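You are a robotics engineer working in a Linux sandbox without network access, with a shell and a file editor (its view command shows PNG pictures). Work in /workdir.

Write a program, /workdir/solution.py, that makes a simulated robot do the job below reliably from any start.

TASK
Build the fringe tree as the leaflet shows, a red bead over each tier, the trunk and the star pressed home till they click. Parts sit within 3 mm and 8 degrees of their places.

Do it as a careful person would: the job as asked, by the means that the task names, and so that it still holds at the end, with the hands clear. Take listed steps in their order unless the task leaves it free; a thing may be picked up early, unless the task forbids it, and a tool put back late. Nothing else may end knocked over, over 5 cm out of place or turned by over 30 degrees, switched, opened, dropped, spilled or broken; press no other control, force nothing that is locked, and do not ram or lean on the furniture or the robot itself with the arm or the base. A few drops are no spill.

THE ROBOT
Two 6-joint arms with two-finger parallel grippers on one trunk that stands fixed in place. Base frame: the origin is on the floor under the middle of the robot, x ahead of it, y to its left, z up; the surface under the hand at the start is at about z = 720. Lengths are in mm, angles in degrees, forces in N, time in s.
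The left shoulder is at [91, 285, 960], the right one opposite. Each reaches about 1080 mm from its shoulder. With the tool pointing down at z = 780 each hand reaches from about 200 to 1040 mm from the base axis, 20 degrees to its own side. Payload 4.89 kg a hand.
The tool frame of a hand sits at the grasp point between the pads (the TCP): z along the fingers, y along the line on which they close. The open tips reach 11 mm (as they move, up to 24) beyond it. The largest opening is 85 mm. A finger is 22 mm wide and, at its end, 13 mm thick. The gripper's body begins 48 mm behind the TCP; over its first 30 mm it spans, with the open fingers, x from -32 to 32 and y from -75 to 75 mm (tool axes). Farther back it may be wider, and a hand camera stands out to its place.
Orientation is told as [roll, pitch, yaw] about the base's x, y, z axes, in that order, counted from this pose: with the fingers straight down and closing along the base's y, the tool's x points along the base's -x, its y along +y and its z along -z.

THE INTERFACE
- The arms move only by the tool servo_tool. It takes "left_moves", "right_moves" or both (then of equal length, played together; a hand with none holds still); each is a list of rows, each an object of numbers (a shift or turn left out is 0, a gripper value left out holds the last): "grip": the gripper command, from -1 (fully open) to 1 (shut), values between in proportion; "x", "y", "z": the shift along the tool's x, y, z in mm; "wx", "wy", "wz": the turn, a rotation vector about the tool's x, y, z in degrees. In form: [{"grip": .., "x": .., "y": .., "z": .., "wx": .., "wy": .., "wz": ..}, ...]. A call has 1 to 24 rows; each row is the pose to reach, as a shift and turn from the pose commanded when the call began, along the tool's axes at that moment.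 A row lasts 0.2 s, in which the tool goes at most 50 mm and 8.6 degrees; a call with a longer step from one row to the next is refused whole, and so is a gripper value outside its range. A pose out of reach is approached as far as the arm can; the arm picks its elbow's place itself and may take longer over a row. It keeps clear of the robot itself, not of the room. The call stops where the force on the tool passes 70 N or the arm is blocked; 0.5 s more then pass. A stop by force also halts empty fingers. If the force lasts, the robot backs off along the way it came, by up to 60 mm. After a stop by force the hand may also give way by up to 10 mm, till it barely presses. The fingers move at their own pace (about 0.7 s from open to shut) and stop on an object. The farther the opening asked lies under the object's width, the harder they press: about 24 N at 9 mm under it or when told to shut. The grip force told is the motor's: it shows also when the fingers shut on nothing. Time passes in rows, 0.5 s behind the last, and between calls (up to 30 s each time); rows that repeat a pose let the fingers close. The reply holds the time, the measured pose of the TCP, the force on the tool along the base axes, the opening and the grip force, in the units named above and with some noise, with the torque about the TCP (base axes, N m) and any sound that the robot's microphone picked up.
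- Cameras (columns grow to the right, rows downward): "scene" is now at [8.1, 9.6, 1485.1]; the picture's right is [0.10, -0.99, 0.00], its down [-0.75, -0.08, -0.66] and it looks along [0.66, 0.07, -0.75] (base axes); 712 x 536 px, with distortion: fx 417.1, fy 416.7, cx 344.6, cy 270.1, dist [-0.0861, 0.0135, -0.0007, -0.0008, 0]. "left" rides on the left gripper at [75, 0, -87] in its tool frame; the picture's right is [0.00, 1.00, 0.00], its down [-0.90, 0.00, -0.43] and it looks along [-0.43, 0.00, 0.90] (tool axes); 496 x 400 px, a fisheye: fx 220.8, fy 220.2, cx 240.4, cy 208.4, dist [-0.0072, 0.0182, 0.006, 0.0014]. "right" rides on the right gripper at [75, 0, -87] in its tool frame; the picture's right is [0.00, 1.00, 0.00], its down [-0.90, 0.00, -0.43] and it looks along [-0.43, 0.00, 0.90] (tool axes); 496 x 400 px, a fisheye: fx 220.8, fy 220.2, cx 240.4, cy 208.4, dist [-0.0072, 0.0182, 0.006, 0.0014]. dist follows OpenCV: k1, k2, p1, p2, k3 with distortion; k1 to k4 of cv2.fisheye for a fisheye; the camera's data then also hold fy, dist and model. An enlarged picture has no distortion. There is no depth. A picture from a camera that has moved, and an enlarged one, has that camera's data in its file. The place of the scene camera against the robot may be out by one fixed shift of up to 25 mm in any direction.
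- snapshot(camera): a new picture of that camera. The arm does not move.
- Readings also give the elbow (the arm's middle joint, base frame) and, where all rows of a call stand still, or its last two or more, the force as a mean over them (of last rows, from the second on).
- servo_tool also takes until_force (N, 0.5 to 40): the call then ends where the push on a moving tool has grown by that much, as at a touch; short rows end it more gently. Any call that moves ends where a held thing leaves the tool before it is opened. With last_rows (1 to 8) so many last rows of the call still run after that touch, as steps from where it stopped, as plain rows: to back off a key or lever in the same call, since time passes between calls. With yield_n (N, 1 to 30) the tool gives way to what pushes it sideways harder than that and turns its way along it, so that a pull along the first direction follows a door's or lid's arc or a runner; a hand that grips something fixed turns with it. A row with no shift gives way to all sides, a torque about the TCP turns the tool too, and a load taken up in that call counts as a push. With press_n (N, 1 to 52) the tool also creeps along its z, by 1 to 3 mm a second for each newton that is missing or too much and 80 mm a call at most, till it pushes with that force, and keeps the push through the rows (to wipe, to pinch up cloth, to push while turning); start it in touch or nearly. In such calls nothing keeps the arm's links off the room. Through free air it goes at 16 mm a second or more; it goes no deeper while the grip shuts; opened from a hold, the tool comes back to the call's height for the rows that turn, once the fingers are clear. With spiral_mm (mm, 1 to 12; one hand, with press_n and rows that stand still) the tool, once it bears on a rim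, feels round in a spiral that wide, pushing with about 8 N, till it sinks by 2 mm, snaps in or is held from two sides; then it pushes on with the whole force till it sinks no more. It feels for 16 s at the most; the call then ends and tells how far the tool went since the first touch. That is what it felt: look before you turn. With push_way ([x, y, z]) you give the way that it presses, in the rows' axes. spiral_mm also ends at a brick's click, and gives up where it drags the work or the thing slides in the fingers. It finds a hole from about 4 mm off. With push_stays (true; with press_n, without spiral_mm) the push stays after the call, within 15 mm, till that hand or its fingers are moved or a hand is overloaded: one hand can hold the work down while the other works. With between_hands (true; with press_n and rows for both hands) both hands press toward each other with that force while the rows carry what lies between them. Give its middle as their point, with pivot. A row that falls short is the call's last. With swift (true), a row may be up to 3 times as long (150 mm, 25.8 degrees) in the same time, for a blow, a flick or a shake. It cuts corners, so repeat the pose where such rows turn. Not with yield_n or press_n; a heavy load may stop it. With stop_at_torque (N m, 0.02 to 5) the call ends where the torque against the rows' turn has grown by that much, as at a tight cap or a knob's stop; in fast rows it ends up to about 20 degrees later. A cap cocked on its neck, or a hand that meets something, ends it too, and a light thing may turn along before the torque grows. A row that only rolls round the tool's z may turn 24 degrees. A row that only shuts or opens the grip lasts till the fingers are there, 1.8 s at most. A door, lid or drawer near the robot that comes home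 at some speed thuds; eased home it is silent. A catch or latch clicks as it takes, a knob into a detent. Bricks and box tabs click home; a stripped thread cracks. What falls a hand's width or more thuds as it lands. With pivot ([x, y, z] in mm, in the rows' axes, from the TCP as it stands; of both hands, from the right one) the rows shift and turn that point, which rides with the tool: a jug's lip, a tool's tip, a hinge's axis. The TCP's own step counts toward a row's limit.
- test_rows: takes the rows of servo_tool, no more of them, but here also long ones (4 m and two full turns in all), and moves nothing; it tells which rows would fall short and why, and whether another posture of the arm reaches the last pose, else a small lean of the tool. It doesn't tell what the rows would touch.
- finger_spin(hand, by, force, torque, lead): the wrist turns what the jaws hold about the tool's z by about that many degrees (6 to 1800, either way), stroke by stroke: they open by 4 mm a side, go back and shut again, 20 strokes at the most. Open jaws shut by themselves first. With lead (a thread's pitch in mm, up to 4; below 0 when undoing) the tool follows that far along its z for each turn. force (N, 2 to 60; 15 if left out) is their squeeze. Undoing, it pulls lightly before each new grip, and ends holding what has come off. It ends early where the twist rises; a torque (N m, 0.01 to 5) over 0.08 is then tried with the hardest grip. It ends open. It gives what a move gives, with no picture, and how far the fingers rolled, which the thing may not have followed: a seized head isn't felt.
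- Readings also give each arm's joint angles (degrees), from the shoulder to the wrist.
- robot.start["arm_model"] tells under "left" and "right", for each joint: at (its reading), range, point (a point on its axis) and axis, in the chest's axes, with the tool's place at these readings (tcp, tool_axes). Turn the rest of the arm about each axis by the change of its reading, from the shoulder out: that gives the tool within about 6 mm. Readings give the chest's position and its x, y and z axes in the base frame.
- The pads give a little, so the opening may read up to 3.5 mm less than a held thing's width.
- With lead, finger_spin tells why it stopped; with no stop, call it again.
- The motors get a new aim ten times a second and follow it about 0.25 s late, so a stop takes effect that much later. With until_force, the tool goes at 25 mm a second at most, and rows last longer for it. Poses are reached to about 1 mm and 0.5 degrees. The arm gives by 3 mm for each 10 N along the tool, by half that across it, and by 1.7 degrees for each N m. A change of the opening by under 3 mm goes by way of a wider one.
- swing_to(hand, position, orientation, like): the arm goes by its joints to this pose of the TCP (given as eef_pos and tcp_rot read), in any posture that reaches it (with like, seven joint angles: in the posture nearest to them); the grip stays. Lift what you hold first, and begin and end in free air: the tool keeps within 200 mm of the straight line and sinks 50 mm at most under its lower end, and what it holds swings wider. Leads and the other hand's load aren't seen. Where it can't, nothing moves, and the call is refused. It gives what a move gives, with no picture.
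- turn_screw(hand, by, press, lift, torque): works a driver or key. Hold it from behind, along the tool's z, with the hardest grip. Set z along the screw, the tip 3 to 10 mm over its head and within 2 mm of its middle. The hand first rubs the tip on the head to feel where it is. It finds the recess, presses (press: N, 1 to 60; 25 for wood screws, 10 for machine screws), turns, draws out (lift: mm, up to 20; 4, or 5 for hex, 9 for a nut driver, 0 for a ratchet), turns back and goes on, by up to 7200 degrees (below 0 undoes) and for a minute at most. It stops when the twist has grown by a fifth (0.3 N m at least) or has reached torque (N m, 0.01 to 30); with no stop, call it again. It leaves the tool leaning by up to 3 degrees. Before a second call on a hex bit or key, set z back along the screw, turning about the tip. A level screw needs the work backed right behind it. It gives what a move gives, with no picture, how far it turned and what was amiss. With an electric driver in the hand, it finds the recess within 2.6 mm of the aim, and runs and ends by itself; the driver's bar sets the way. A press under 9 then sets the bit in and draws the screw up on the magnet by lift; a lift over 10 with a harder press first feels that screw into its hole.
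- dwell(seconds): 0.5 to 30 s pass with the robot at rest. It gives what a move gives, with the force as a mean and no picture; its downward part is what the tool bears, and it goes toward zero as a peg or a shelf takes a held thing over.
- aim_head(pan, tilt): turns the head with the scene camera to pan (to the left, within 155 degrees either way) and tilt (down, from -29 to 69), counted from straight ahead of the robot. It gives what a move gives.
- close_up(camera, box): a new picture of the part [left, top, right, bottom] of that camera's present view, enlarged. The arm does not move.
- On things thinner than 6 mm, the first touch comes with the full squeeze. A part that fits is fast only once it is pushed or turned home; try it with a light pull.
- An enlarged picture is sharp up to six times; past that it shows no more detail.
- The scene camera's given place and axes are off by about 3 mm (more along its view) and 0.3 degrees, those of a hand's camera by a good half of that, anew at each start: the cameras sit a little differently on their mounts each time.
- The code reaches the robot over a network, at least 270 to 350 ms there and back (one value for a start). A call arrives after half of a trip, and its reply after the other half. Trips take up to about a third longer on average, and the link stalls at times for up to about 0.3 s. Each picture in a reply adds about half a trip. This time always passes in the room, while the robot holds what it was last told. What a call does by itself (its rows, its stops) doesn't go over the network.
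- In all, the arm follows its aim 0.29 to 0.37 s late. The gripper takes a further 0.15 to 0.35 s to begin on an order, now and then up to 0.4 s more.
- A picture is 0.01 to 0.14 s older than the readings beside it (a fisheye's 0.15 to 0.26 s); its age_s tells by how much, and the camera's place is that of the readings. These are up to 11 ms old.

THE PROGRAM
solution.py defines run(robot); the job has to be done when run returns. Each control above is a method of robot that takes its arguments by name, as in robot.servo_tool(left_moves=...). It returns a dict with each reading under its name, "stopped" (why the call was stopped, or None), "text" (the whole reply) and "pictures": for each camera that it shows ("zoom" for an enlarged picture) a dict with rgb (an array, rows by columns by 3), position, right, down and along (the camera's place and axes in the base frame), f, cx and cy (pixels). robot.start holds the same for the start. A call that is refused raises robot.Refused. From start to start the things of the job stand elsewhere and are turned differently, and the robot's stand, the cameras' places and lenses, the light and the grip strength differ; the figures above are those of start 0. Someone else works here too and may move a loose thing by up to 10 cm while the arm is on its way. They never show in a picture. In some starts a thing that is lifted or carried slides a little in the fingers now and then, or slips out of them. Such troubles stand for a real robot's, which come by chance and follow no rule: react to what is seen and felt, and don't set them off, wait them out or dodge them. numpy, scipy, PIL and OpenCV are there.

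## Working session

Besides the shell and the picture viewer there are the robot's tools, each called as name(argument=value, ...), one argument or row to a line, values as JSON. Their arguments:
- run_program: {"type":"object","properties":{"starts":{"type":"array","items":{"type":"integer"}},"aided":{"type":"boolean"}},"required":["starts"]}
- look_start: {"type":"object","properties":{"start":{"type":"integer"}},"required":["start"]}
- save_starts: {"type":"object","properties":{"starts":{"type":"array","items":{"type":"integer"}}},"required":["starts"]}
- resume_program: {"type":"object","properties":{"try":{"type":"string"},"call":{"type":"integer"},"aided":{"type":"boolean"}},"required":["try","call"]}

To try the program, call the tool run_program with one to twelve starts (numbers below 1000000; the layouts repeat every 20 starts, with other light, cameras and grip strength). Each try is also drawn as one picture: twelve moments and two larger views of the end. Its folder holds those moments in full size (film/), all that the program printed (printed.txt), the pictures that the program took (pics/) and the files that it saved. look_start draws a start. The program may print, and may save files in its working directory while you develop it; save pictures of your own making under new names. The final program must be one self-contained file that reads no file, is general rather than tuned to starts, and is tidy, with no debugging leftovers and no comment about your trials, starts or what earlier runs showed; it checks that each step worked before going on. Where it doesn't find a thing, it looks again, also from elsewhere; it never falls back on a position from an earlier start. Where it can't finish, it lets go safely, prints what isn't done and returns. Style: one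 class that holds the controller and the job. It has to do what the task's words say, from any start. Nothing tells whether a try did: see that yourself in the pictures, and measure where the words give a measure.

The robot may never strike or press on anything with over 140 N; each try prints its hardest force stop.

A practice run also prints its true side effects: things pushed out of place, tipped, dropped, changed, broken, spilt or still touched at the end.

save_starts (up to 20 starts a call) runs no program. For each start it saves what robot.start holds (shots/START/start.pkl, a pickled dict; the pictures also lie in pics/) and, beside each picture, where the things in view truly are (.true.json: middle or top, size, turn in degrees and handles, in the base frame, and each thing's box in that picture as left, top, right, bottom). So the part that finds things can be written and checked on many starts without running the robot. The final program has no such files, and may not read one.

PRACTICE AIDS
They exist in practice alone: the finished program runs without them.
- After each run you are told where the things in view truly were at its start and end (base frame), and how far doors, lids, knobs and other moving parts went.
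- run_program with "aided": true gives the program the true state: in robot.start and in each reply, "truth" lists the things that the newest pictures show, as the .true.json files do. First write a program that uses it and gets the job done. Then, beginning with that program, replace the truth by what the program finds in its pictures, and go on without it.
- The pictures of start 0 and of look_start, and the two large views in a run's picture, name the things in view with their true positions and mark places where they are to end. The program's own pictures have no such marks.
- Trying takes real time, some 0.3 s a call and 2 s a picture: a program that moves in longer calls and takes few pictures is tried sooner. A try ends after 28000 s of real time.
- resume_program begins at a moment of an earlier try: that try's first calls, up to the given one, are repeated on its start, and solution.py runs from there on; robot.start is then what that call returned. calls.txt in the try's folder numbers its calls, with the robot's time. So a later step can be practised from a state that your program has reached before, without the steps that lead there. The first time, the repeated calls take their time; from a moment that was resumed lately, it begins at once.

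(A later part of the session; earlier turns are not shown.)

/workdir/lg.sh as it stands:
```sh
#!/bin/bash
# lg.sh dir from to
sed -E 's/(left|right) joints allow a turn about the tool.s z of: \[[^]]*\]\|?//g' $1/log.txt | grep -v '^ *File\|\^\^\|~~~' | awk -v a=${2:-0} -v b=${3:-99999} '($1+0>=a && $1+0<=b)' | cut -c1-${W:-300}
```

run_program(
  starts=[0,1,3,4,5,6,7,9,13,16,17,19],
  aided=true,
)

```text
start 0: the program ran to its end; ended at 823 s after 405 calls; force stops 0; side effects: none; picture: runs/019_start0/film.png
truly, at the start (base frame, mm): tree stand middle [543.0, 151.0, 743.0], turned 165.0 degrees; largest fringe tier middle [713.0, 34.0, 744.0], turned 86.0 degrees; spacer bead middle [562.0, 281.0, 727.0], turned -162.0 degrees; large fringe tier middle [723.0, 221.0, 742.0], turned 47.0 degrees; spacer bead middle [437.0, 297.0, 727.0], turned 3.0 degrees; medium fringe tier middle [453.0, -21.0, 740.0], turned -76.0 degrees; spacer bead middle [753.0, 436.0, 727.0], turned -37.0 degrees; small fringe tier middle [635.0, 418.0, 738.0], turned 132.0 degrees; spacer bead middle [524.0, 406.0, 727.0], turned 92.0 degrees; smallest fringe tier middle [401.0, -136.0, 736.0], turned -179.0 degrees; spacer bead middle [513.0, 351.0, 727.0], turned 69.0 degrees; tree trunk middle [826.0, -186.0, 832.0], turned -64.0 degrees; wooden star middle [754.0, -221.0, 779.0], turned -64.0 degrees; blue cord arch middle [665.0, 621.0, 770.0], turned 0.0 degrees; green cord arch middle [665.0, 665.0, 784.0], turned 0.0 degrees; orange cord arch middle [665.0, 709.0, 798.0], turned 0.0 degrees
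truly, at the end (base frame, mm): tree stand middle [543.0, 151.0, 743.0], turned 165.0 degrees; largest fringe tier middle [543.0, 151.0, 794.0], turned 82.0 degrees; spacer bead middle [542.0, 152.0, 933.0], turned -138.0 degrees; large fringe tier middle [543.0, 152.0, 823.0], turned 28.0 degrees; medium fringe tier middle [542.0, 152.0, 852.0], turned -111.0 degrees; small fringe tier middle [542.0, 151.0, 881.0], turned 101.0 degrees; smallest fringe tier middle [542.0, 151.0, 910.0], turned -180.0 degrees; tree trunk middle [543.0, 151.0, 848.0], turned -50.0 degrees; wooden star middle [543.0, 151.0, 973.0], turned -70.0 degrees; orange cord arch middle [665.0, 709.0, 798.0], turned 0.0 degrees; green cord arch middle [665.0, 665.0, 784.0], turned 0.0 degrees; blue cord arch middle [665.0, 621.0, 770.0], turned 0.0 degrees
DROP
DROP
DROP
DROP
DROP

start 1: the program ran to its end; ended at 862 s after 408 calls; force stops 0; side effects: none; picture: runs/019_start1/film.png
truly, at the start (base frame, mm): tree stand middle [582.0, -63.0, 743.0], turned -172.0 degrees; largest fringe tier middle [865.0, -71.0, 744.0], turned 62.0 degrees; spacer bead middle [522.0, 124.0, 727.0], turned -34.0 degrees; large fringe tier middle [618.0, 139.0, 742.0], turned -172.0 degrees; spacer bead middle [465.0, 69.0, 727.0], turned -37.0 degrees; medium fringe tier middle [336.0, -102.0, 740.0], turned -14.0 degrees; spacer bead middle [500.0, 301.0, 727.0], turned -133.0 degrees; small fringe tier middle [682.0, 301.0, 738.0], turned -172.0 degrees; spacer bead middle [483.0, 200.0, 727.0], turned -14.0 degrees; smallest fringe tier middle [473.0, -219.0, 736.0], turned 21.0 degrees; spacer bead middle [462.0, 135.0, 727.0], turned 65.0 degrees; tree trunk middle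 [656.0, -308.0, 832.0], turned -97.0 degrees; wooden star middle [576.0, -298.0, 779.0], turned -97.0 degrees; trunk holder middle [616.0, -303.0, 740.0], turned -97.0 degrees; tree leaflet middle [879.0, 260.0, 853.0], turned -90.0 degrees; blue cord arch middle [615.0, 521.0, 770.0], turned 0.0 degrees
truly, at the end (base frame, mm): tree stand middle [581.0, -63.0, 743.0], turned -172.0 degrees; largest fringe tier middle [581.0, -62.0, 794.0], turned 62.0 degrees; spacer bead middle [581.0, -63.0, 853.0], turned -26.0 degrees; large fringe tier middle [581.0, -63.0, 823.0], turned -171.0 degrees; spacer bead middle [580.0, -63.0, 826.0], turned -37.0 degrees; medium fringe tier middle [581.0, -63.0, 852.0], turned -15.0 degrees; spacer bead middle [582.0, -63.0, 933.0], turned 29.0 degrees; small fringe tier middle [581.0, -63.0, 881.0], turned 158.0 degrees; spacer bead middle [581.0, -63.0, 907.0], turned -10.0 degrees; smallest fringe tier middle [582.0, -63.0, 910.0], turned 21.0 degrees; spacer bead middle [581.0, -63.0, 880.0], turned 135.0 degrees; tree trunk middle [581.0, -63.0, 848.0], turned -114.0 degrees; wooden star middle [577.0, -210.0, 749.0], turned -96.0 degrees; orange cord arch middle [615.0, 609.0, 798.0], turned 0.0 degrees; green cord arch middle [615.0, 565.0, 784.0], turned 0.0 degrees; blue cord arch middle [615.0, 521.0, 770.0], turned 0.0 degrees
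DROP
DROP
DROP
DROP
DROP
no arm can get at the star
no arm can get at the star
no arm can get at the star
no arm can get at the star
no arm can get at the star
no arm can get at the star
not mounted: star

start 3: the program ran to its end; ended at 688 s after 321 calls; force stops 0; side effects: none; picture: runs/019_start3/film.png
truly, at the start (base frame, mm): tree stand middle [666.0, -56.0, 743.0], turned -85.0 degrees; largest fringe tier middle [710.0, -232.0, 744.0], turned -92.0 degrees; spacer bead middle [534.0, 291.0, 727.0], turned -116.0 degrees; large fringe tier middle [763.0, 179.0, 742.0], turned 67.0 degrees; spacer bead middle [588.0, 225.0, 727.0], turned 60.0 degrees; medium fringe tier middle [497.0, -151.0, 740.0], turned -164.0 degrees; spacer bead middle [625.0, 371.0, 727.0], turned 70.0 degrees; small fringe tier middle [829.0, -88.0, 738.0], turned 143.0 degrees; spacer bead middle [757.0, 67.0, 727.0], turned 80.0 degrees; smallest fringe tier middle [482.0, -382.0, 736.0], turned 106.0 degrees; spacer bead middle [450.0, -53.0, 727.0], turned 125.0 degrees; tree trunk middle [791.0, -383.0, 832.0], turned -104.0 degrees; wooden star middle [714.0, -364.0, 779.0], turned -104.0 degrees; trunk holder middle [752.0, -373.0, 740.0], turned -104.0 degrees; blue cord arch middle [715.0, 471.0, 770.0], turned 0.0 degrees; tree leaflet middle [979.0, 210.0, 853.0], turned -90.0 degrees
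truly, at the end (base frame, mm): tree stand middle [667.0, -57.0, 743.0], turned -84.0 degrees; largest fringe tier middle [818.0, -136.0, 770.0], turned -22.0 degrees; spacer bead middle [534.0, 291.0, 727.0], turned -116.0 degrees; large fringe tier middle [818.0, -107.0, 761.0], turned 169.0 degrees; spacer bead middle [588.0, 225.0, 727.0], turned 60.0 degrees; medium fringe tier middle [618.0, -141.0, 763.0], turned -176.0 degrees; spacer bead middle [625.0, 371.0, 727.0], turned 70.0 degrees; small fringe tier middle [843.0, -84.0, 738.0], turned 144.0 degrees; spacer bead middle [820.0, -57.0, 741.0], turned 178.0 degrees; smallest fringe tier middle [482.0, -382.0, 736.0], turned 106.0 degrees; tree trunk middle [819.0, -97.0, 755.0], turned -40.0 degrees; wooden star middle [713.0, -364.0, 779.0], turned -104.0 degrees; orange cord arch middle [715.0, 559.0, 798.0], turned 0.0 degrees; green cord arch middle [715.0, 515.0, 784.0], turned 0.0 degrees; blue cord arch middle [715.0, 471.0, 770.0], turned 0.0 degrees
DROP
the fallen trunk slipped out of the fingers
DROP
DROP
DROP
the top of the trunk is not where it was
the top of the trunk is not where it was
the top of the trunk is not where it was
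the top of the trunk is not where it was
the top of the trunk is not where it was
the top of the trunk is not where it was
not mounted: medium tier, bead, small tier, bead, smallest tier, bead, star

start 4: the program ran to its end; ended at 1102 s after 497 calls; force stops 0; side effects: none; picture: runs/019_start4/film.png
truly, at the start (base frame, mm): tree stand middle [525.0, -56.0, 743.0], turned -87.0 degrees; largest fringe tier middle [720.0, -182.0, 744.0], turned -15.0 degrees; spacer bead middle [412.0, 75.0, 727.0], turned -26.0 degrees; large fringe tier middle [622.0, 115.0, 742.0], turned 122.0 degrees; spacer bead middle [685.0, -19.0, 727.0], turned -165.0 degrees; medium fringe tier middle [560.0, -202.0, 740.0], turned 179.0 degrees; spacer bead middle [371.0, -239.0, 727.0], turned 28.0 degrees; small fringe tier middle [627.0, 298.0, 738.0], turned 134.0 degrees; spacer bead middle [467.0, 256.0, 727.0], turned -25.0 degrees; smallest fringe tier middle [365.0, -34.0, 736.0], turned 168.0 degrees; spacer bead middle [357.0, 106.0, 727.0], turned -113.0 degrees; tree trunk middle [642.0, -337.0, 832.0], turned -95.0 degrees; wooden star middle [562.0, -329.0, 779.0], turned -95.0 degrees; trunk holder middle [602.0, -333.0, 740.0], turned -95.0 degrees; tree leaflet middle [831.0, 202.0, 853.0], turned -90.0 degrees; blue cord arch middle [565.0, 471.0, 770.0], turned 0.0 degrees
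truly, at the end (base frame, mm): tree stand middle [525.0, -56.0, 743.0], turned -87.0 degrees; largest fringe tier middle [526.0, -56.0, 794.0], turned 12.0 degrees; large fringe tier middle [525.0, -56.0, 823.0], turned 93.0 degrees; medium fringe tier middle [525.0, -56.0, 852.0], turned 149.0 degrees; small fringe tier middle [525.0, -55.0, 881.0], turned 79.0 degrees; spacer bead middle [525.0, -55.0, 907.0], turned 55.0 degrees; smallest fringe tier middle [532.0, 98.0, 738.0], turned -159.0 degrees; spacer bead middle [393.0, -129.0, 730.0], turned -139.0 degrees; tree trunk middle [525.0, -56.0, 848.0], turned -170.0 degrees; wooden star middle [562.0, -329.0, 779.0], turned -95.0 degrees; orange cord arch middle [565.0, 559.0, 798.0], turned 0.0 degrees; green cord arch middle [565.0, 515.0, 784.0], turned 0.0 degrees; blue cord arch middle [565.0, 471.0, 770.0], turned 0.0 degrees
DROP
DROP
DROP
the bead lies on its side
DROP
DROP
the bead lies on its side
DROP
no smallest tier is to be seen
no smallest tier is to be seen
no smallest tier is to be seen
no smallest tier is to be seen
no smallest tier is to be seen
no smallest tier is to be seen
not mounted: smallest tier, bead, star

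start 5: the program ran to its end; ended at 784 s after 383 calls; force stops 0; side effects: none; picture: runs/019_start5/film.png
truly, at the start (base frame, mm): tree stand middle [563.0, -60.0, 743.0], turned -175.0 degrees; largest fringe tier middle [753.0, -125.0, 744.0], turned 133.0 degrees; spacer bead middle [510.0, 407.0, 727.0], turned 156.0 degrees; large fringe tier middle [690.0, 165.0, 742.0], turned 113.0 degrees; spacer bead middle [582.0, 218.0, 727.0], turned -93.0 degrees; medium fringe tier middle [498.0, -342.0, 740.0], turned 92.0 degrees; spacer bead middle [585.0, 72.0, 727.0], turned -108.0 degrees; small fringe tier middle [742.0, 336.0, 738.0], turned -108.0 degrees; spacer bead middle [671.0, 35.0, 727.0], turned -34.0 degrees; smallest fringe tier middle [626.0, -426.0, 736.0], turned -125.0 degrees; spacer bead middle [593.0, 370.0, 727.0], turned 93.0 degrees; tree trunk middle [709.0, -276.0, 832.0], turned -64.0 degrees; wooden star middle [637.0, -311.0, 779.0], turned -64.0 degrees; trunk holder middle [673.0, -293.0, 740.0], turned -64.0 degrees; tree leaflet middle [929.0, 260.0, 853.0], turned -90.0 degrees
truly, at the end (base frame, mm): tree stand middle [563.0, -61.0, 743.0], turned -175.0 degrees; largest fringe tier middle [563.0, -62.0, 794.0], turned 164.0 degrees; spacer bead middle [563.0, -61.0, 880.0], turned 102.0 degrees; large fringe tier middle [563.0, -60.0, 823.0], turned 113.0 degrees; spacer bead middle [562.0, -61.0, 853.0], turned -92.0 degrees; medium fringe tier middle [563.0, -61.0, 852.0], turned 93.0 degrees; spacer bead middle [524.0, 20.0, 730.0], turned -67.0 degrees; small fringe tier middle [563.0, -61.0, 881.0], turned -121.0 degrees; spacer bead middle [562.0, -61.0, 826.0], turned -49.0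 degrees; smallest fringe tier middle [562.0, -61.0, 910.0], turned -125.0 degrees; spacer bead middle [563.0, -61.0, 907.0], turned 107.0 degrees; tree trunk middle [563.0, -61.0, 848.0], turned -105.0 degrees; wooden star middle [637.0, -311.0, 779.0], turned -64.0 degrees; orange cord arch middle [665.0, 609.0, 798.0], turned 0.0 degrees; green cord arch middle [665.0, 565.0, 784.0], turned 0.0 degrees; blue cord arch middle [665.0, 521.0, 770.0], turned 0.0 degrees
DROP
DROP
the bead lies on its side
DROP
DROP
DROP
the bead lies on its side
no arm can get at the bead
no arm can get at the bead
no arm can get at the bead
no arm can get at the bead
no arm can get at the bead
no arm can get at the bead
no arm can get at the bead
not mounted: bead, star

start 6: the program ran to its end; ended at 836 s after 391 calls; force stops 0; side effects: none; picture: runs/019_start6/film.png
truly, at the start (base frame, mm): tree stand middle [528.0, 10.0, 743.0], turned -81.0 degrees; largest fringe tier middle [721.0, -14.0, 744.0], turned 95.0 degrees; spacer bead middle [487.0, 277.0, 727.0], turned -89.0 degrees; large fringe tier middle [626.0, 214.0, 742.0], turned 137.0 degrees; spacer bead middle [437.0, 292.0, 727.0], turned -179.0 degrees; medium fringe tier middle [480.0, -153.0, 740.0], turned 70.0 degrees; spacer bead middle [464.0, 127.0, 727.0], turned -120.0 degrees; small fringe tier middle [547.0, 397.0, 738.0], turned -134.0 degrees; spacer bead middle [420.0, 413.0, 727.0], turned -72.0 degrees; smallest fringe tier middle [674.0, -138.0, 736.0], turned 90.0 degrees; spacer bead middle [344.0, 62.0, 727.0], turned -53.0 degrees; tree trunk middle [718.0, -288.0, 832.0], turned -124.0 degrees; wooden star middle [652.0, -243.0, 779.0], turned -124.0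 degrees; trunk holder middle [685.0, -266.0, 740.0], turned -124.0 degrees; tree leaflet middle [829.0, 310.0, 853.0], turned -90.0 degrees; blue cord arch middle [565.0, 571.0, 770.0], turned 0.0 degrees
truly, at the end (base frame, mm): tree stand middle [528.0, 11.0, 743.0], turned -81.0 degrees; largest fringe tier middle [528.0, 11.0, 794.0], turned 115.0 degrees; spacer bead middle [528.0, 11.0, 880.0], turned -87.0 degrees; large fringe tier middle [528.0, 11.0, 823.0], turned 96.0 degrees; spacer bead middle [529.0, 11.0, 933.0], turned 148.0 degrees; medium fringe tier middle [528.0, 11.0, 852.0], turned 67.0 degrees; spacer bead middle [528.0, 11.0, 826.0], turned -114.0 degrees; small fringe tier middle [529.0, 10.0, 881.0], turned -174.0 degrees; spacer bead middle [529.0, 11.0, 907.0], turned -12.0 degrees; smallest fringe tier middle [529.0, 11.0, 910.0], turned 138.0 degrees; spacer bead middle [528.0, 11.0, 853.0], turned 133.0 degrees; tree trunk middle [528.0, 11.0, 848.0], turned -135.0 degrees; wooden star middle [528.0, 11.0, 973.0], turned -90.0 degrees; orange cord arch middle [565.0, 659.0, 798.0], turned 0.0 degrees; green cord arch middle [565.0, 615.0, 784.0], turned 0.0 degrees; blue cord arch middle [565.0, 571.0, 770.0], turned 0.0 degrees
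DROP
DROP
DROP
DROP
DROP

start 7: the program ran to its end; ended at 661 s after 315 calls; force stops 0; side effects: none; picture: runs/019_start7/film.png
truly, at the start (base frame, mm): tree stand middle [604.0, -30.0, 743.0], turned 173.0 degrees; largest fringe tier middle [850.0, -139.0, 744.0], turned 100.0 degrees; spacer bead middle [702.0, 313.0, 727.0], turned 93.0 degrees; large fringe tier middle [643.0, 185.0, 742.0], turned 160.0 degrees; spacer bead middle [753.0, 271.0, 727.0], turned 4.0 degrees; medium fringe tier middle [570.0, -190.0, 740.0], turned -31.0 degrees; spacer bead middle [465.0, -10.0, 727.0], turned 138.0 degrees; small fringe tier middle [698.0, 402.0, 738.0], turned 107.0 degrees; spacer bead middle [481.0, 114.0, 727.0], turned 10.0 degrees; smallest fringe tier middle [505.0, -323.0, 736.0], turned 32.0 degrees; spacer bead middle [522.0, 163.0, 727.0], turned 146.0 degrees; tree trunk middle [763.0, -342.0, 832.0], turned -102.0 degrees; wooden star middle [685.0, -325.0, 779.0], turned -102.0 degrees; trunk holder middle [724.0, -334.0, 740.0], turned -102.0 degrees
truly, at the end (base frame, mm): tree stand middle [602.0, -29.0, 743.0], turned 172.0 degrees; largest fringe tier middle [602.0, -29.0, 794.0], turned 179.0 degrees; spacer bead middle [702.0, 313.0, 727.0], turned 93.0 degrees; large fringe tier middle [602.0, -29.0, 823.0], turned 127.0 degrees; spacer bead middle [753.0, 271.0, 727.0], turned 4.0 degrees; medium fringe tier middle [648.0, -131.0, 764.0], turned 11.0 degrees; small fringe tier middle [698.0, 402.0, 738.0], turned 107.0 degrees; spacer bead middle [602.0, -29.0, 853.0], turned 34.0 degrees; smallest fringe tier middle [505.0, -323.0, 736.0], turned 32.0 degrees; spacer bead middle [527.0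, 275.0, 730.0], turned -154.0 degrees; tree trunk middle [602.0, -29.0, 848.0], turned -93.0 degrees; wooden star middle [685.0, -325.0, 779.0], turned -102.0 degrees; orange cord arch middle [665.0, 609.0, 798.0], turned 0.0 degrees; green cord arch middle [665.0, 565.0, 784.0], turned 0.0 degrees; blue cord arch middle [665.0, 521.0, 770.0], turned 0.0 degrees
no stand is to be seen
DROP
DROP
DROP
DROP
the right arm was stopped on its way
the medium tier is not where it was
the right arm was stopped on its way
the medium tier is not where it was
the right arm was stopped on its way
the top of the trunk is not where it was
not mounted: medium tier, bead, small tier, bead, smallest tier, bead, star

start 9: the program ran to its end; ended at 220 s after 102 calls; force stops 0; side effects: none; picture: runs/019_start9/film.png
truly, at the start (base frame, mm): tree stand middle [525.0, 100.0, 743.0], turned -90.0 degrees; largest fringe tier middle [713.0, 13.0, 744.0], turned -81.0 degrees; spacer bead middle [339.0, 302.0, 727.0], turned -52.0 degrees; large fringe tier middle [621.0, 256.0, 742.0], turned 111.0 degrees; spacer bead middle [306.0, 201.0, 727.0], turned -38.0 degrees; medium fringe tier middle [454.0, -51.0, 740.0], turned 146.0 degrees; spacer bead middle [370.0, 106.0, 727.0], turned -124.0 degrees; small fringe tier middle [380.0, 437.0, 738.0], turned -140.0 degrees; spacer bead middle [434.0, 302.0, 727.0], turned -165.0 degrees; smallest fringe tier middle [283.0, -131.0, 736.0], turned 123.0 degrees; spacer bead middle [467.0, 216.0, 727.0], turned -163.0 degrees; tree trunk middle [589.0, -222.0, 832.0], turned -116.0 degrees; wooden star middle [517.0, -187.0, 779.0], turned -116.0 degrees; tree leaflet middle [829.0, 360.0, 853.0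], turned -90.0 degrees; trunk holder middle [553.0, -205.0, 740.0], turned -116.0 degrees; blue cord arch middle [565.0, 621.0, 770.0], turned 0.0 degrees
truly, at the end (base frame, mm): tree stand middle [525.0, 100.0, 743.0], turned -90.0 degrees; largest fringe tier middle [713.0, 13.0, 744.0], turned -81.0 degrees; spacer bead middle [339.0, 302.0, 727.0], turned -52.0 degrees; large fringe tier middle [621.0, 256.0, 742.0], turned 111.0 degrees; spacer bead middle [306.0, 201.0, 727.0], turned -38.0 degrees; medium fringe tier middle [454.0, -51.0, 740.0], turned 146.0 degrees; spacer bead middle [370.0, 106.0, 727.0], turned -124.0 degrees; small fringe tier middle [380.0, 437.0, 738.0], turned -140.0 degrees; spacer bead middle [434.0, 302.0, 727.0], turned -165.0 degrees; smallest fringe tier middle [283.0, -131.0, 736.0], turned 123.0 degrees; spacer bead middle [467.0, 216.0, 727.0], turned -163.0 degrees; tree trunk middle [545.0, 35.0, 767.0], turned -108.0 degrees; wooden star middle [518.0, -187.0, 779.0], turned -116.0 degrees; orange cord arch middle [565.0, 709.0, 798.0], turned 0.0 degrees; green cord arch middle [565.0, 665.0, 784.0], turned 0.0 degrees; blue cord arch middle [565.0, 621.0, 770.0], turned 0.0 degrees
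DROP
the fallen trunk is not where it was
the fallen trunk is not where it was
the fallen trunk is not where it was
the fallen trunk is not where it was
the fallen trunk is not where it was
the fallen trunk is not where it was
not mounted: trunk, largest tier, bead, large tier, bead, medium tier, bead, small tier, bead, smallest tier, bead, star

start 13: the program ran to its end; ended at 963 s after 438 calls; force stops 0; side effects: none; picture: runs/019_start13/film.png
truly, at the start (base frame, mm): tree stand middle [667.0, 61.0, 743.0], turned -109.0 degrees; largest fringe tier middle [856.0, -10.0, 744.0], turned 4.0 degrees; spacer bead middle [431.0, 175.0, 727.0], turned -5.0 degrees; large fringe tier middle [710.0, 247.0, 742.0], turned 123.0 degrees; spacer bead middle [511.0, 27.0, 727.0], turned -26.0 degrees; medium fringe tier middle [557.0, -113.0, 740.0], turned 12.0 degrees; spacer bead middle [554.0, 211.0, 727.0], turned 75.0 degrees; small fringe tier middle [682.0, 437.0, 738.0], turned 168.0 degrees; spacer bead middle [473.0, 326.0, 727.0], turned -68.0 degrees; smallest fringe tier middle [678.0, -123.0, 736.0], turned 60.0 degrees; spacer bead middle [762.0, 458.0, 727.0], turned -153.0 degrees; tree trunk middle [758.0, -243.0, 832.0], turned -91.0 degrees; wooden star middle [678.0, -241.0, 779.0], turned -91.0 degrees; blue cord arch middle [665.0, 621.0, 770.0], turned 0.0 degrees; trunk holder middle [718.0, -242.0, 740.0], turned -91.0 degrees; green cord arch middle [665.0, 665.0, 784.0], turned 0.0 degrees
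truly, at the end (base frame, mm): tree stand middle [669.0, 52.0, 743.0], turned -111.0 degrees; largest fringe tier middle [669.0, 53.0, 794.0], turned 10.0 degrees; spacer bead middle [669.0, 52.0, 880.0], turned -8.0 degrees; large fringe tier middle [669.0, 52.0, 823.0], turned 122.0 degrees; spacer bead middle [669.0, 53.0, 826.0], turned -29.0 degrees; medium fringe tier middle [669.0, 52.0, 852.0], turned -50.0 degrees; spacer bead middle [669.0, 52.0, 853.0], turned 74.0 degrees; small fringe tier middle [669.0, 52.0, 881.0], turned 136.0 degrees; spacer bead middle [669.0, 52.0, 933.0], turned -129.0 degrees; smallest fringe tier middle [669.0, 52.0, 910.0], turned 56.0 degrees; spacer bead middle [669.0, 52.0, 907.0], turned -154.0 degrees; tree trunk middle [669.0, 52.0, 848.0], turned 33.0 degrees; wooden star middle [676.0, -184.0, 743.0], turned -99.0 degrees; orange cord arch middle [665.0, 709.0, 798.0], turned 0.0 degrees; green cord arch middle [665.0, 665.0, 784.0], turned 0.0 degrees; blue cord arch middle [665.0, 621.0, 770.0], turned 0.0 degrees
DROP
DROP
DROP
the bead lies on its side
DROP
DROP
the fallen star is not where it was
the fallen star is not where it was
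the fallen star is not where it was
the fallen star is not where it was
the fallen star is not where it was
the fallen star is not where it was
not mounted: star

start 16: the program ran to its end; ended at 248 s after 116 calls; force stops 0; side effects: none; picture: runs/019_start16/film.png
truly, at the start (base frame, mm): tree stand middle [534.0, 22.0, 743.0], turned 10.0 degrees; largest fringe tier middle [782.0, -67.0, 744.0], turned 34.0 degrees; spacer bead middle [356.0, -94.0, 727.0], turned -65.0 degrees; large fringe tier middle [360.0, 397.0, 742.0], turned 171.0 degrees; spacer bead middle [651.0, 84.0, 727.0], turned 86.0 degrees; medium fringe tier middle [329.0, 23.0, 740.0], turned -68.0 degrees; spacer bead middle [606.0, 433.0, 727.0], turned -106.0 degrees; small fringe tier middle [560.0, 286.0, 738.0], turned 58.0 degrees; spacer bead middle [320.0, 246.0, 727.0], turned 48.0 degrees; smallest fringe tier middle [373.0, -255.0, 736.0], turned 120.0 degrees; spacer bead middle [368.0, 184.0, 727.0], turned -66.0 degrees; tree trunk middle [688.0, -276.0, 832.0], turned -117.0 degrees; wooden star middle [616.0, -240.0, 779.0], turned -117.0 degrees; trunk holder middle [652.0, -258.0, 740.0], turned -117.0 degrees; tree leaflet middle [825.0, 347.0, 853.0], turned -88.0 degrees; blue cord arch middle [565.0, 571.0, 770.0], turned 0.0 degrees
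truly, at the end (base frame, mm): tree stand middle [534.0, 22.0, 743.0], turned 10.0 degrees; largest fringe tier middle [782.0, -67.0, 744.0], turned 34.0 degrees; spacer bead middle [354.0, -93.0, 727.0], turned -68.0 degrees; large fringe tier middle [360.0, 397.0, 742.0], turned 171.0 degrees; spacer bead middle [651.0, 84.0, 727.0], turned 86.0 degrees; medium fringe tier middle [329.0, 23.0, 740.0], turned -68.0 degrees; spacer bead middle [606.0, 433.0, 727.0], turned -106.0 degrees; small fringe tier middle [560.0, 286.0, 738.0], turned 58.0 degrees; spacer bead middle [320.0, 246.0, 727.0], turned 48.0 degrees; smallest fringe tier middle [373.0, -255.0, 736.0], turned 120.0 degrees; spacer bead middle [368.0, 184.0, 727.0], turned -66.0 degrees; tree trunk middle [373.0, -61.0, 728.0], turned -178.0 degrees; wooden star middle [616.0, -240.0, 779.0], turned -118.0 degrees; orange cord arch middle [565.0, 659.0, 798.0], turned 0.0 degrees; green cord arch middle [565.0, 615.0, 784.0], turned 0.0 degrees; blue cord arch middle [565.0, 571.0, 770.0], turned 0.0 degrees
DROP
the fingers met something on their way to the fallen trunk
the fingers met something on their way to the fallen trunk
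the fingers met something on their way to the fallen trunk
the fingers met something on their way to the fallen trunk
the fingers met something on their way to the fallen trunk
the fingers met something on their way to the fallen trunk
not mounted: trunk, largest tier, bead, large tier, bead, medium tier, bead, small tier, bead, smallest tier, bead, star

start 17: the program ran to its end; ended at 228 s after 113 calls; force stops 0; side effects: none; picture: runs/019_start17/film.png
truly, at the start (base frame, mm): tree stand middle [590.0, 101.0, 743.0], turned -89.0 degrees; largest fringe tier middle [766.0, -41.0, 744.0], turned 125.0 degrees; spacer bead middle [446.0, 333.0, 727.0], turned 28.0 degrees; large fringe tier middle [563.0, 266.0, 742.0], turned -13.0 degrees; spacer bead middle [430.0, 106.0, 727.0], turned -175.0 degrees; medium fringe tier middle [556.0, -80.0, 740.0], turned 49.0 degrees; spacer bead middle [452.0, -56.0, 727.0], turned 137.0 degrees; small fringe tier middle [695.0, 427.0, 738.0], turned -28.0 degrees; spacer bead middle [346.0, 434.0, 727.0], turned -98.0 degrees; smallest fringe tier middle [384.0, -228.0, 736.0], turned 41.0 degrees; spacer bead middle [728.0, 267.0, 727.0], turned -93.0 degrees; tree trunk middle [698.0, -247.0, 832.0], turned -65.0 degrees; wooden star middle [626.0, -281.0, 779.0], turned -65.0 degrees; trunk holder middle [662.0, -264.0, 740.0], turned -65.0 degrees
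truly, at the end (base frame, mm): tree stand middle [590.0, 101.0, 743.0], turned -89.0 degrees; largest fringe tier middle [766.0, -41.0, 744.0], turned 125.0 degrees; spacer bead middle [446.0, 333.0, 727.0], turned 28.0 degrees; large fringe tier middle [563.0, 266.0, 742.0], turned -13.0 degrees; spacer bead middle [430.0, 106.0, 727.0], turned -175.0 degrees; medium fringe tier middle [556.0, -80.0, 740.0], turned 49.0 degrees; spacer bead middle [452.0, -56.0, 727.0], turned 137.0 degrees; small fringe tier middle [695.0, 427.0, 738.0], turned -28.0 degrees; spacer bead middle [346.0, 434.0, 727.0], turned -98.0 degrees; smallest fringe tier middle [384.0, -228.0, 736.0], turned 41.0 degrees; spacer bead middle [728.0, 267.0, 727.0], turned -93.0 degrees; tree trunk middle [567.0, 45.0, 728.0], turned -114.0 degrees; wooden star middle [626.0, -281.0, 779.0], turned -65.0 degrees; orange cord arch middle [615.0, 709.0, 798.0], turned 0.0 degrees; green cord arch middle [615.0, 665.0, 784.0], turned 0.0 degrees; blue cord arch middle [615.0, 621.0, 770.0], turned 0.0 degrees
DROP
the fallen trunk did not click home
the stand is not where it was
the fallen trunk is not where it was
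no arm can get at the trunk
no arm can get at the trunk
no arm can get at the trunk
not mounted: trunk, largest tier, bead, large tier, bead, medium tier, bead, small tier, bead, smallest tier, bead, star

start 19: the program ran to its end; ended at 1046 s after 475 calls; force stops 0; side effects: none; picture: runs/019_start19/film.png
truly, at the start (base frame, mm): tree stand middle [381.0, 103.0, 743.0], turned -110.0 degrees; largest fringe tier middle [723.0, -108.0, 744.0], turned -142.0 degrees; spacer bead middle [491.0, 10.0, 727.0], turned 88.0 degrees; large fringe tier middle [597.0, 170.0, 742.0], turned 135.0 degrees; spacer bead middle [390.0, 267.0, 727.0], turned -54.0 degrees; medium fringe tier middle [458.0, -107.0, 740.0], turned 125.0 degrees; spacer bead middle [655.0, 352.0, 727.0], turned -68.0 degrees; small fringe tier middle [302.0, 307.0, 738.0], turned -45.0 degrees; spacer bead middle [482.0, 219.0, 727.0], turned 176.0 degrees; smallest fringe tier middle [438.0, -333.0, 736.0], turned 171.0 degrees; spacer bead middle [477.0, 380.0, 727.0], turned -99.0 degrees; tree trunk middle [615.0, -276.0, 832.0], turned -59.0 degrees; wooden star middle [546.0, -317.0, 779.0], turned -59.0 degrees; tree leaflet middle [829.0, 260.0, 853.0], turned -90.0 degrees; blue cord arch middle [565.0, 521.0, 770.0], turned 0.0 degrees; trunk holder middle [580.0, -297.0, 740.0], turned -59.0 degrees
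truly, at the end (base frame, mm): tree stand middle [380.0, 104.0, 743.0], turned -110.0 degrees; largest fringe tier middle [381.0, 103.0, 794.0], turned -131.0 degrees; large fringe tier middle [380.0, 104.0, 823.0], turned 73.0 degrees; medium fringe tier middle [380.0, 104.0, 852.0], turned 135.0 degrees; spacer bead middle [380.0, 104.0, 933.0], turned -169.0 degrees; small fringe tier middle [380.0, 104.0, 881.0], turned -45.0 degrees; smallest fringe tier middle [380.0, 104.0, 910.0], turned 170.0 degrees; tree trunk middle [380.0, 104.0, 848.0], turned -55.0 degrees; wooden star middle [511.0, 8.0, 744.0], turned 178.0 degrees; orange cord arch middle [565.0, 609.0, 798.0], turned 0.0 degrees; green cord arch middle [565.0, 565.0, 784.0], turned 0.0 degrees; blue cord arch middle [565.0, 521.0, 770.0], turned 0.0 degrees
DROP
the large tier is not where it was
DROP
DROP
DROP
the fallen star is not where it was
the fallen star is not where it was
the fallen star is not where it was
the fallen star is not where it was
the fallen star is not where it was
the fallen star is not where it was
not mounted: star
```

```bash
cd /workdir; W=170 ./lg.sh runs/019_start3 56 125 | grep -v "plan_pick" | grep -v -- '-> .* az .* gap 3[0-9]$' | head -130
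```

```text
  56   97.4    FIT 67 locate trunk [790.9, -383.8, 726.7] moved [3.5, 3.1, -0.0] turn [-0.0, 0.0, 0.0] share 0.87 ERR [-0.1, -0.6, 0.7] tilt 0/0
  57  100.2      servo r 5  [783.5, -427.6, 833.6] F [-0.6, 0.7, -0.5] w 26.1 0.0 
  58  100.2    FIT 68 locate trunk [791.1, -383.6, 726.7] moved [0.2, -0.2, -0.0] turn [-0.1, 0.0, 0.0] share 0.78 ERR [0.1, -0.4, 0.7] tilt 0/0
  59  104.1      servo r 11 {'until_force': 5} [788.1, -394.3, 815.3] F [-0.4, -1.1, 0.0] w 26.1 0.1 
  60  105.5      servo r 2  [788.8, -394.4, 816.3] F [-0.3, -0.9, -0.3] w 26.1 0.1 
  61  107.4      servo r 1  [789.0, -394.7, 816.4] F [1.1, 0.0, 1.7] w 7.9 27.4 
  62  109.9      servo r 7  [787.2, -394.3, 846.3] F [0.2, 0.5, 0.2] w 7.9 26.9 
  62  109.9   held [-60.8, 0.0, 66.9] tilt 0.1
  63  114.8     servo r 17  [651.9, -128.2, 880.5] F [-0.9, -0.6, 0.5] w 32.6 0.0 
  63  114.8   !! mount trunk RuntimeError('DROP')
  63  114.8  mount trunk
  64  119.5     servo r 16  [600.3, -566.8, 1202.9] F [0.0, 0.5, 0.7] w 32.6 0.1 
  65  119.5   FIT 69 find_tree trunk [665.6, -56.2, 742.7] moved [-0.3, -0.0, 0.0] turn [-0.0, -0.0, -0.0] share 1.00 ERR [-205.4, 141.8, 120.7] tilt 0/92
  65  119.5   sits
  65  119.5   -> False load None
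  65  119.5   survey
  67  119.5    REC trunk scene [902.0, -247.0] -> fallen trunk 3.2s 0.97 #71 fallen trunk ERR [3.3, -3.4, -0.3] tilt 92/92; 0.02 #70 trunk 
  67  119.5   things smallest(479, -385) medium(494, -152) largest(710, -234) small(831, -88) large(763, 180) bead(586, 226) bead(757, 66) bead(623, 373) bead(446, -53) b
  67  119.5   make_room
  67  119.5    ->  bead [757.2, 66.9, 720.7] left az -50 gap 20
  67  119.5    ->  bead [446.8, -53.4, 720.7] right az 130 gap 29
  67  119.5   ->  fallen trunk [944.1, -281.1, 731.5] right az 131 gap 43
  67  119.5   pick right
  68  131.1      servo r 18  [884.4, -216.9, 858.2] F [0.0, 0.3, -0.2] w 25.6 0.0 
  69  131.1    FIT 76 locate fallen trunk [941.1, -278.6, 731.4] moved [0.0, 0.6, 3.8] turn [-0.2, -0.0, -0.0] share 0.94 ERR [0.1, -1.1, -0.4] tilt 92/92
  70  133.9      servo r 5  [887.7, -214.3, 769.9] F [0.5, -1.0, 0.2] w 25.6 0.0 
  71  133.9    FIT 77 locate fallen trunk [941.6, -279.6, 731.4] moved [0.0, 0.3, -1.0] turn [0.1, -0.0, -0.0] share 0.89 ERR [0.7, -1.9, -0.3] tilt 92/92
  72  137.4      servo r 7 {'until_force': 5} [886.6, -216.5, 747.4] F [0.3, -0.8, -0.1] w 25.6 0.1 
  73  138.8      servo r 2  [885.6, -216.3, 747.4] F [-0.4, -0.6, -0.3] w 25.6 0.1 
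  74  140.3      servo r 2  [885.6, -215.5, 748.4] F [0.5, -0.3, -0.7] w 25.6 0.1 
  75  142.2      servo r 1  [885.8, -215.1, 749.9] F [-0.5, 0.2, 3.0] w 8.1 27.2 
  75  142.2   held [-76.2, 0.0, 42.5] tilt 92.0
  76  144.5     servo r 12  [885.7, -217.1, 777.1] F [0.5, 0.2, -2.0] w 0.0 21.9 stopped in row 4 (right hand): the held thing left the tool; the commanded pose is now th
  76  144.5   !! mount trunk RuntimeError('the fallen trunk slipped out of the fingers')
  76  144.5  mount trunk
  77  146.6     servo r 1  [885.0, -216.7, 775.8] F [-0.8, -0.3, -0.3] w 24.8 0.0 
  78  152.0     servo r 19  [600.3, -568.9, 1199.5] F [-1.0, 1.1, -0.2] w 24.8 0.1 
  79  152.0   FIT 78 find_tree trunk [665.6, -56.1, 742.7] moved [-0.3, 0.1, 0.0] turn [-0.0, -0.0, -0.0] share 1.00 ERR [-197.4, 149.9, 120.7] tilt 0/92
  79  152.0   sits
  79  152.0   -> False load None
  79  152.0   survey
  81  152.0    REC trunk scene [891.0, -256.0] -> fallen trunk 2.6s 0.97 #80 fallen trunk ERR [2.9, -2.8, -0.2] tilt 92/92; 0.02 #79 trunk 
  81  152.0   things smallest(479, -385) medium(494, -152) largest(710, -234) small(831, -88) large(763, 180) bead(586, 226) bead(757, 66) bead(623, 373) bead(446, -53) b
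  81  152.0   make_room
  81  152.0    ->  bead [757.2, 66.9, 720.7] left az -50 gap 20
  81  152.0    ->  bead [446.8, -53.4, 720.7] right az 130 gap 29
  81  152.0   ->  fallen trunk [931.5, -292.0, 731.5] right az 128 gap 43
  81  152.0   pick right
  82  162.8      servo r 18  [881.7, -224.3, 859.9] F [0.7, 0.5, 0.9] w 26.1 0.1 
  83  162.8    FIT 85 locate fallen trunk [928.5, -289.5, 731.4] moved [0.0, 0.9, 3.8] turn [-0.1, -0.0, 0.0] share 0.95 ERR [-0.2, -0.4, -0.4] tilt 92/92
  84  165.6      servo r 5  [872.8, -222.8, 772.0] F [-1.3, 0.1, 0.1] w 26.1 0.1 
  85  165.6    FIT 86 locate fallen trunk [929.1, -290.5, 731.4] moved [-0.0, 0.1, -1.1] turn [0.0, -0.0, -0.0] share 0.92 ERR [0.5, -1.3, -0.3] tilt 92/92
  86  168.7      servo r 7 {'until_force': 5} [874.7, -222.4, 746.2] F [0.3, 0.5, -0.1] w 26.1 0.2 
  87  170.2      servo r 2  [875.7, -223.2, 747.2] F [-0.5, 0.6, 0.7] w 26.1 0.1 
  88  172.0      servo r 1  [875.7, -223.2, 747.3] F [0.1, 0.0, -0.2] w 7.7 26.6 
  88  172.0   held [-77.7, -0.0, 40.0] tilt 92.0
  89  175.9     servo r 12  [718.2, -168.1, 881.0] F [-0.2, -0.3, 0.2] w 7.7 26.8 
  90  179.2     servo r 11  [665.6, -136.5, 876.3] F [0.1, -0.5, 0.3] w 7.7 26.6 
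  91  179.2   FIT 87 plant_trunk stand [666.2, -57.7, 766.7] moved [0.3, -1.5, -0.0] turn [0.0, -0.0, -0.0] share 0.80 ERR [0.2, -1.7, 0.7] tilt 0/0
  92  181.9     servo r 5  [666.5, -74.5, 872.2] F [0.2, 1.1, -0.4] w 7.7 26.9 
  93  181.9   FIT 88 side_view stand [665.9, -56.1, 766.7] moved [-0.2, 1.7, -0.0] turn [-0.0, -0.0, -0.0] share 0.94 ERR [-0.1, -0.1, 0.7] tilt 0/0
  93  181.9   inspect
  93  181.9    FIT 89 inspect fallen trunk [666.5, -57.4, 789.3] moved [-1.9, -0.1, 2.4] turn [-0.0, 0.3, -0.0] share 0.99 ERR [-1.1, -2.0, 1.3] tilt 0/0
  93  181.9   held [-75.8, 0.1, 37.5] tilt 0.4
  93  181.9   push_home 24.0
  94  184.7      servo r 5  [666.1, -76.0, 851.1] F [-0.1, 0.2, 0.3] w 7.7 26.7 
  95  186.2      servo r 2  [666.2, -76.1, 852.1] F [-0.1, -1.0, 0.8] w 7.7 26.9 
  96  187.7      servo r 2  [667.0, -75.0, 852.2] F [-1.4, -0.5, 0.5] w 7.7 26.6 
  96  187.7    lower 8 5
  97  190.1       servo r 7 {'until_force': 5} [667.2, -75.4, 845.0] F [-0.4, 0.1, -1.0] w 7.7 26.3 
  97  190.1    -> 1.53 load [666.9, -57.6, 762.3]
  97  190.1    lower 10 7
  98  193.6       servo r 12 {'until_force': 7} [666.7, -75.0, 825.8] F [-1.3, -1.7, 6.0] w 7.7 26.8 heard: snap
  98  193.6    -> 2.3 load [666.4, -57.3, 743.0]
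  99  196.3      servo r 8 {'press_n': 10} [666.8, -74.9, 825.7] F [-2.1, -4.5, 10.9] w 7.7 27.0 
  99  196.3   let_go
 100  198.4      servo r 1  [666.7, -75.0, 825.7] F [0.1, -1.0, 1.0] w 23.4 0.1 
 101  200.5      servo r 5  [664.6, -141.9, 839.2] F [-0.2, 0.0, -0.6] w 23.4 0.0 
 101  200.5  mount largest tier
 102  205.3     servo r 17  [604.2, -567.8, 1202.4] F [-0.4, 0.3, 0.1] w 23.4 0.0 
 103  205.3   FIT 90 find_tree trunk [665.6, -55.7, 742.7] moved [-0.6, 2.0, 0.0] turn [-0.0, 0.0, -0.0] share 0.92 ERR [-0.4, 0.3, 0.7] tilt 0/0
 103  205.3   survey
 104  205.3   things smallest(479, -385) medium(494, -152) largest(710, -234) small(831, -88) large(763, 180) bead(586, 226) bead(757, 66) bead(623, 373) bead(446, -53) b
 104  205.3   ->  largest tier [710.5, -234.2, 756.7] right az 60 gap 23
 104  205.3   pick right
 105  211.3      servo r 14  [691.7, -268.6, 889.6] F [0.1, 0.1, 0.2] w 42.7 0.0 
 106  211.3    FIT 91 locate largest tier [709.8, -232.7, 756.7] moved [0.9, 1.4, -0.0] turn [-0.0, 0.0, -0.0] share 1.00 ERR [-0.2, -0.7, 0.7] tilt 0/0
 107  214.0      servo r 5  [705.3, -241.6, 805.8] F [1.4, -0.9, 0.0] w 42.7 0.1 
 108  214.0    FIT 92 locate largest tier [709.8, -232.8, 756.7] moved [-0.1, -0.1, 0.0] turn [-0.0, 0.0, 0.0] share 0.98 ERR [-0.2, -0.8, 0.7] tilt 0/0
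 109  217.2      servo r 7 {'until_force': 5} [704.3, -242.9, 785.1] F [0.2, -0.3, 0.2] w 42.7 0.1 
 110  219.8      servo r 1  [704.3, -242.9, 785.1] F [0.9, -0.7, 0.4] w 24.2 26.7 
 110  219.8   held [-14.4, 0.0, 27.0] tilt 0.1
 111  224.1     servo r 14  [604.9, -162.0, 1037.4] F [0.4, -0.3, 0.2] w 50.3 0.1 heard: thud
 111  224.1   !! mount largest tier RuntimeError('DROP')
 111  224.1  mount largest tier
 112  228.5     servo r 15  [603.7, -571.0, 1200.5] F [-0.7, 0.0, -0.1] w 50.3 0.1 
 113  228.5   FIT 93 find_tree trunk [665.6, -55.7, 742.7] moved [-0.6, 2.0, 0.0] turn [-0.0, 0.0, -0.0] share 0.92 ERR [-0.4, 0.3, 0.7] tilt 0/0
 113  228.5   sits
 114  228.5    FIT 94 sits trunk [665.7, -58.4, 742.7] moved [-0.5, -0.6, -0.0] turn [0.0, -0.0, 0.0] share 0.12 ERR [-0.3, -2.4, 0.7] tilt 0/0
 114  228.5   -> False load None
 114  228.5   survey
 116  228.5    REC tier scene [646.0, -181.0] -> largest tier 0.2s 0.97 #95 largest tier ERR [-0.5, -1.7, 0.7] tilt 0/0
 116  228.5   things smallest(479, -385) medium(494, -152) small(831, -88) large(763, 180) bead(586, 226) bead(757, 66) bead(623, 373) bead(446, -53) bead(531, 292) star(
 116  228.5   ->  largest tier [666.5, -194.7, 756.7] right az 80 gap 48
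 116  228.5   pick right
 117  235.9      servo r 14  [660.7, -232.8, 893.4] F [0.5, -0.2, 0.5] w 43.0 0.1 
 118  235.9    FIT 96 locate largest tier [666.8, -193.8, 756.7] moved [0.9, -0.2, -0.0] turn [-0.0, 0.0, -0.0] share 0.98 ERR [-0.1, -0.9, 0.7] tilt 0/0
 119  238.7      servo r 5  [662.4, -202.2, 805.1] F [1.2, 0.9, 1.0] w 43.0 0.2 
 120  238.7    FIT 97 locate largest tier [666.8, -193.7, 756.7] moved [0.1, 0.0, 0.0] turn [-0.0, 0.0, 0.0] share 0.98 ERR [-0.1, -0.7, 0.7] tilt 0/0
 121  241.8      servo r 7 {'until_force': 5} [664.9, -204.3, 783.1] F [-0.2, 0.3, -0.3] w 43.0 0.1 
 122  244.2      servo r 1  [664.9, -204.3, 783.1] F [-0.3, -0.1, -0.4] w 26.1 26.9 
 122  244.2   held [-13.2, -0.0, 25.2] tilt 0.1
 123  248.3     servo r 13  [644.7, -176.9, 1037.2] F [1.5, -0.2, -0.6] w 26.1 26.9 
 124  248.3   inspect
 124  248.3    FIT 98 inspect largest tier [646.4, -167.0, 1011.1] moved [-0.7, 0.1, 0.3] turn [-0.0, 1.6, -0.0] share 0.78 ERR [-0.6, -1.3, 1.2] tilt 2/0
 124  248.3   held [-13.3, -0.1, 24.5] tilt 1.7
 125  248.3   FIT 99 find_tip trunk [666.1, -56.5, 742.7] moved [-0.1, 1.2, -0.0] turn [-0.0, -0.0, 0.0] share 0.99 ERR [0.1, -0.5, 0.7] tilt 0/0
```

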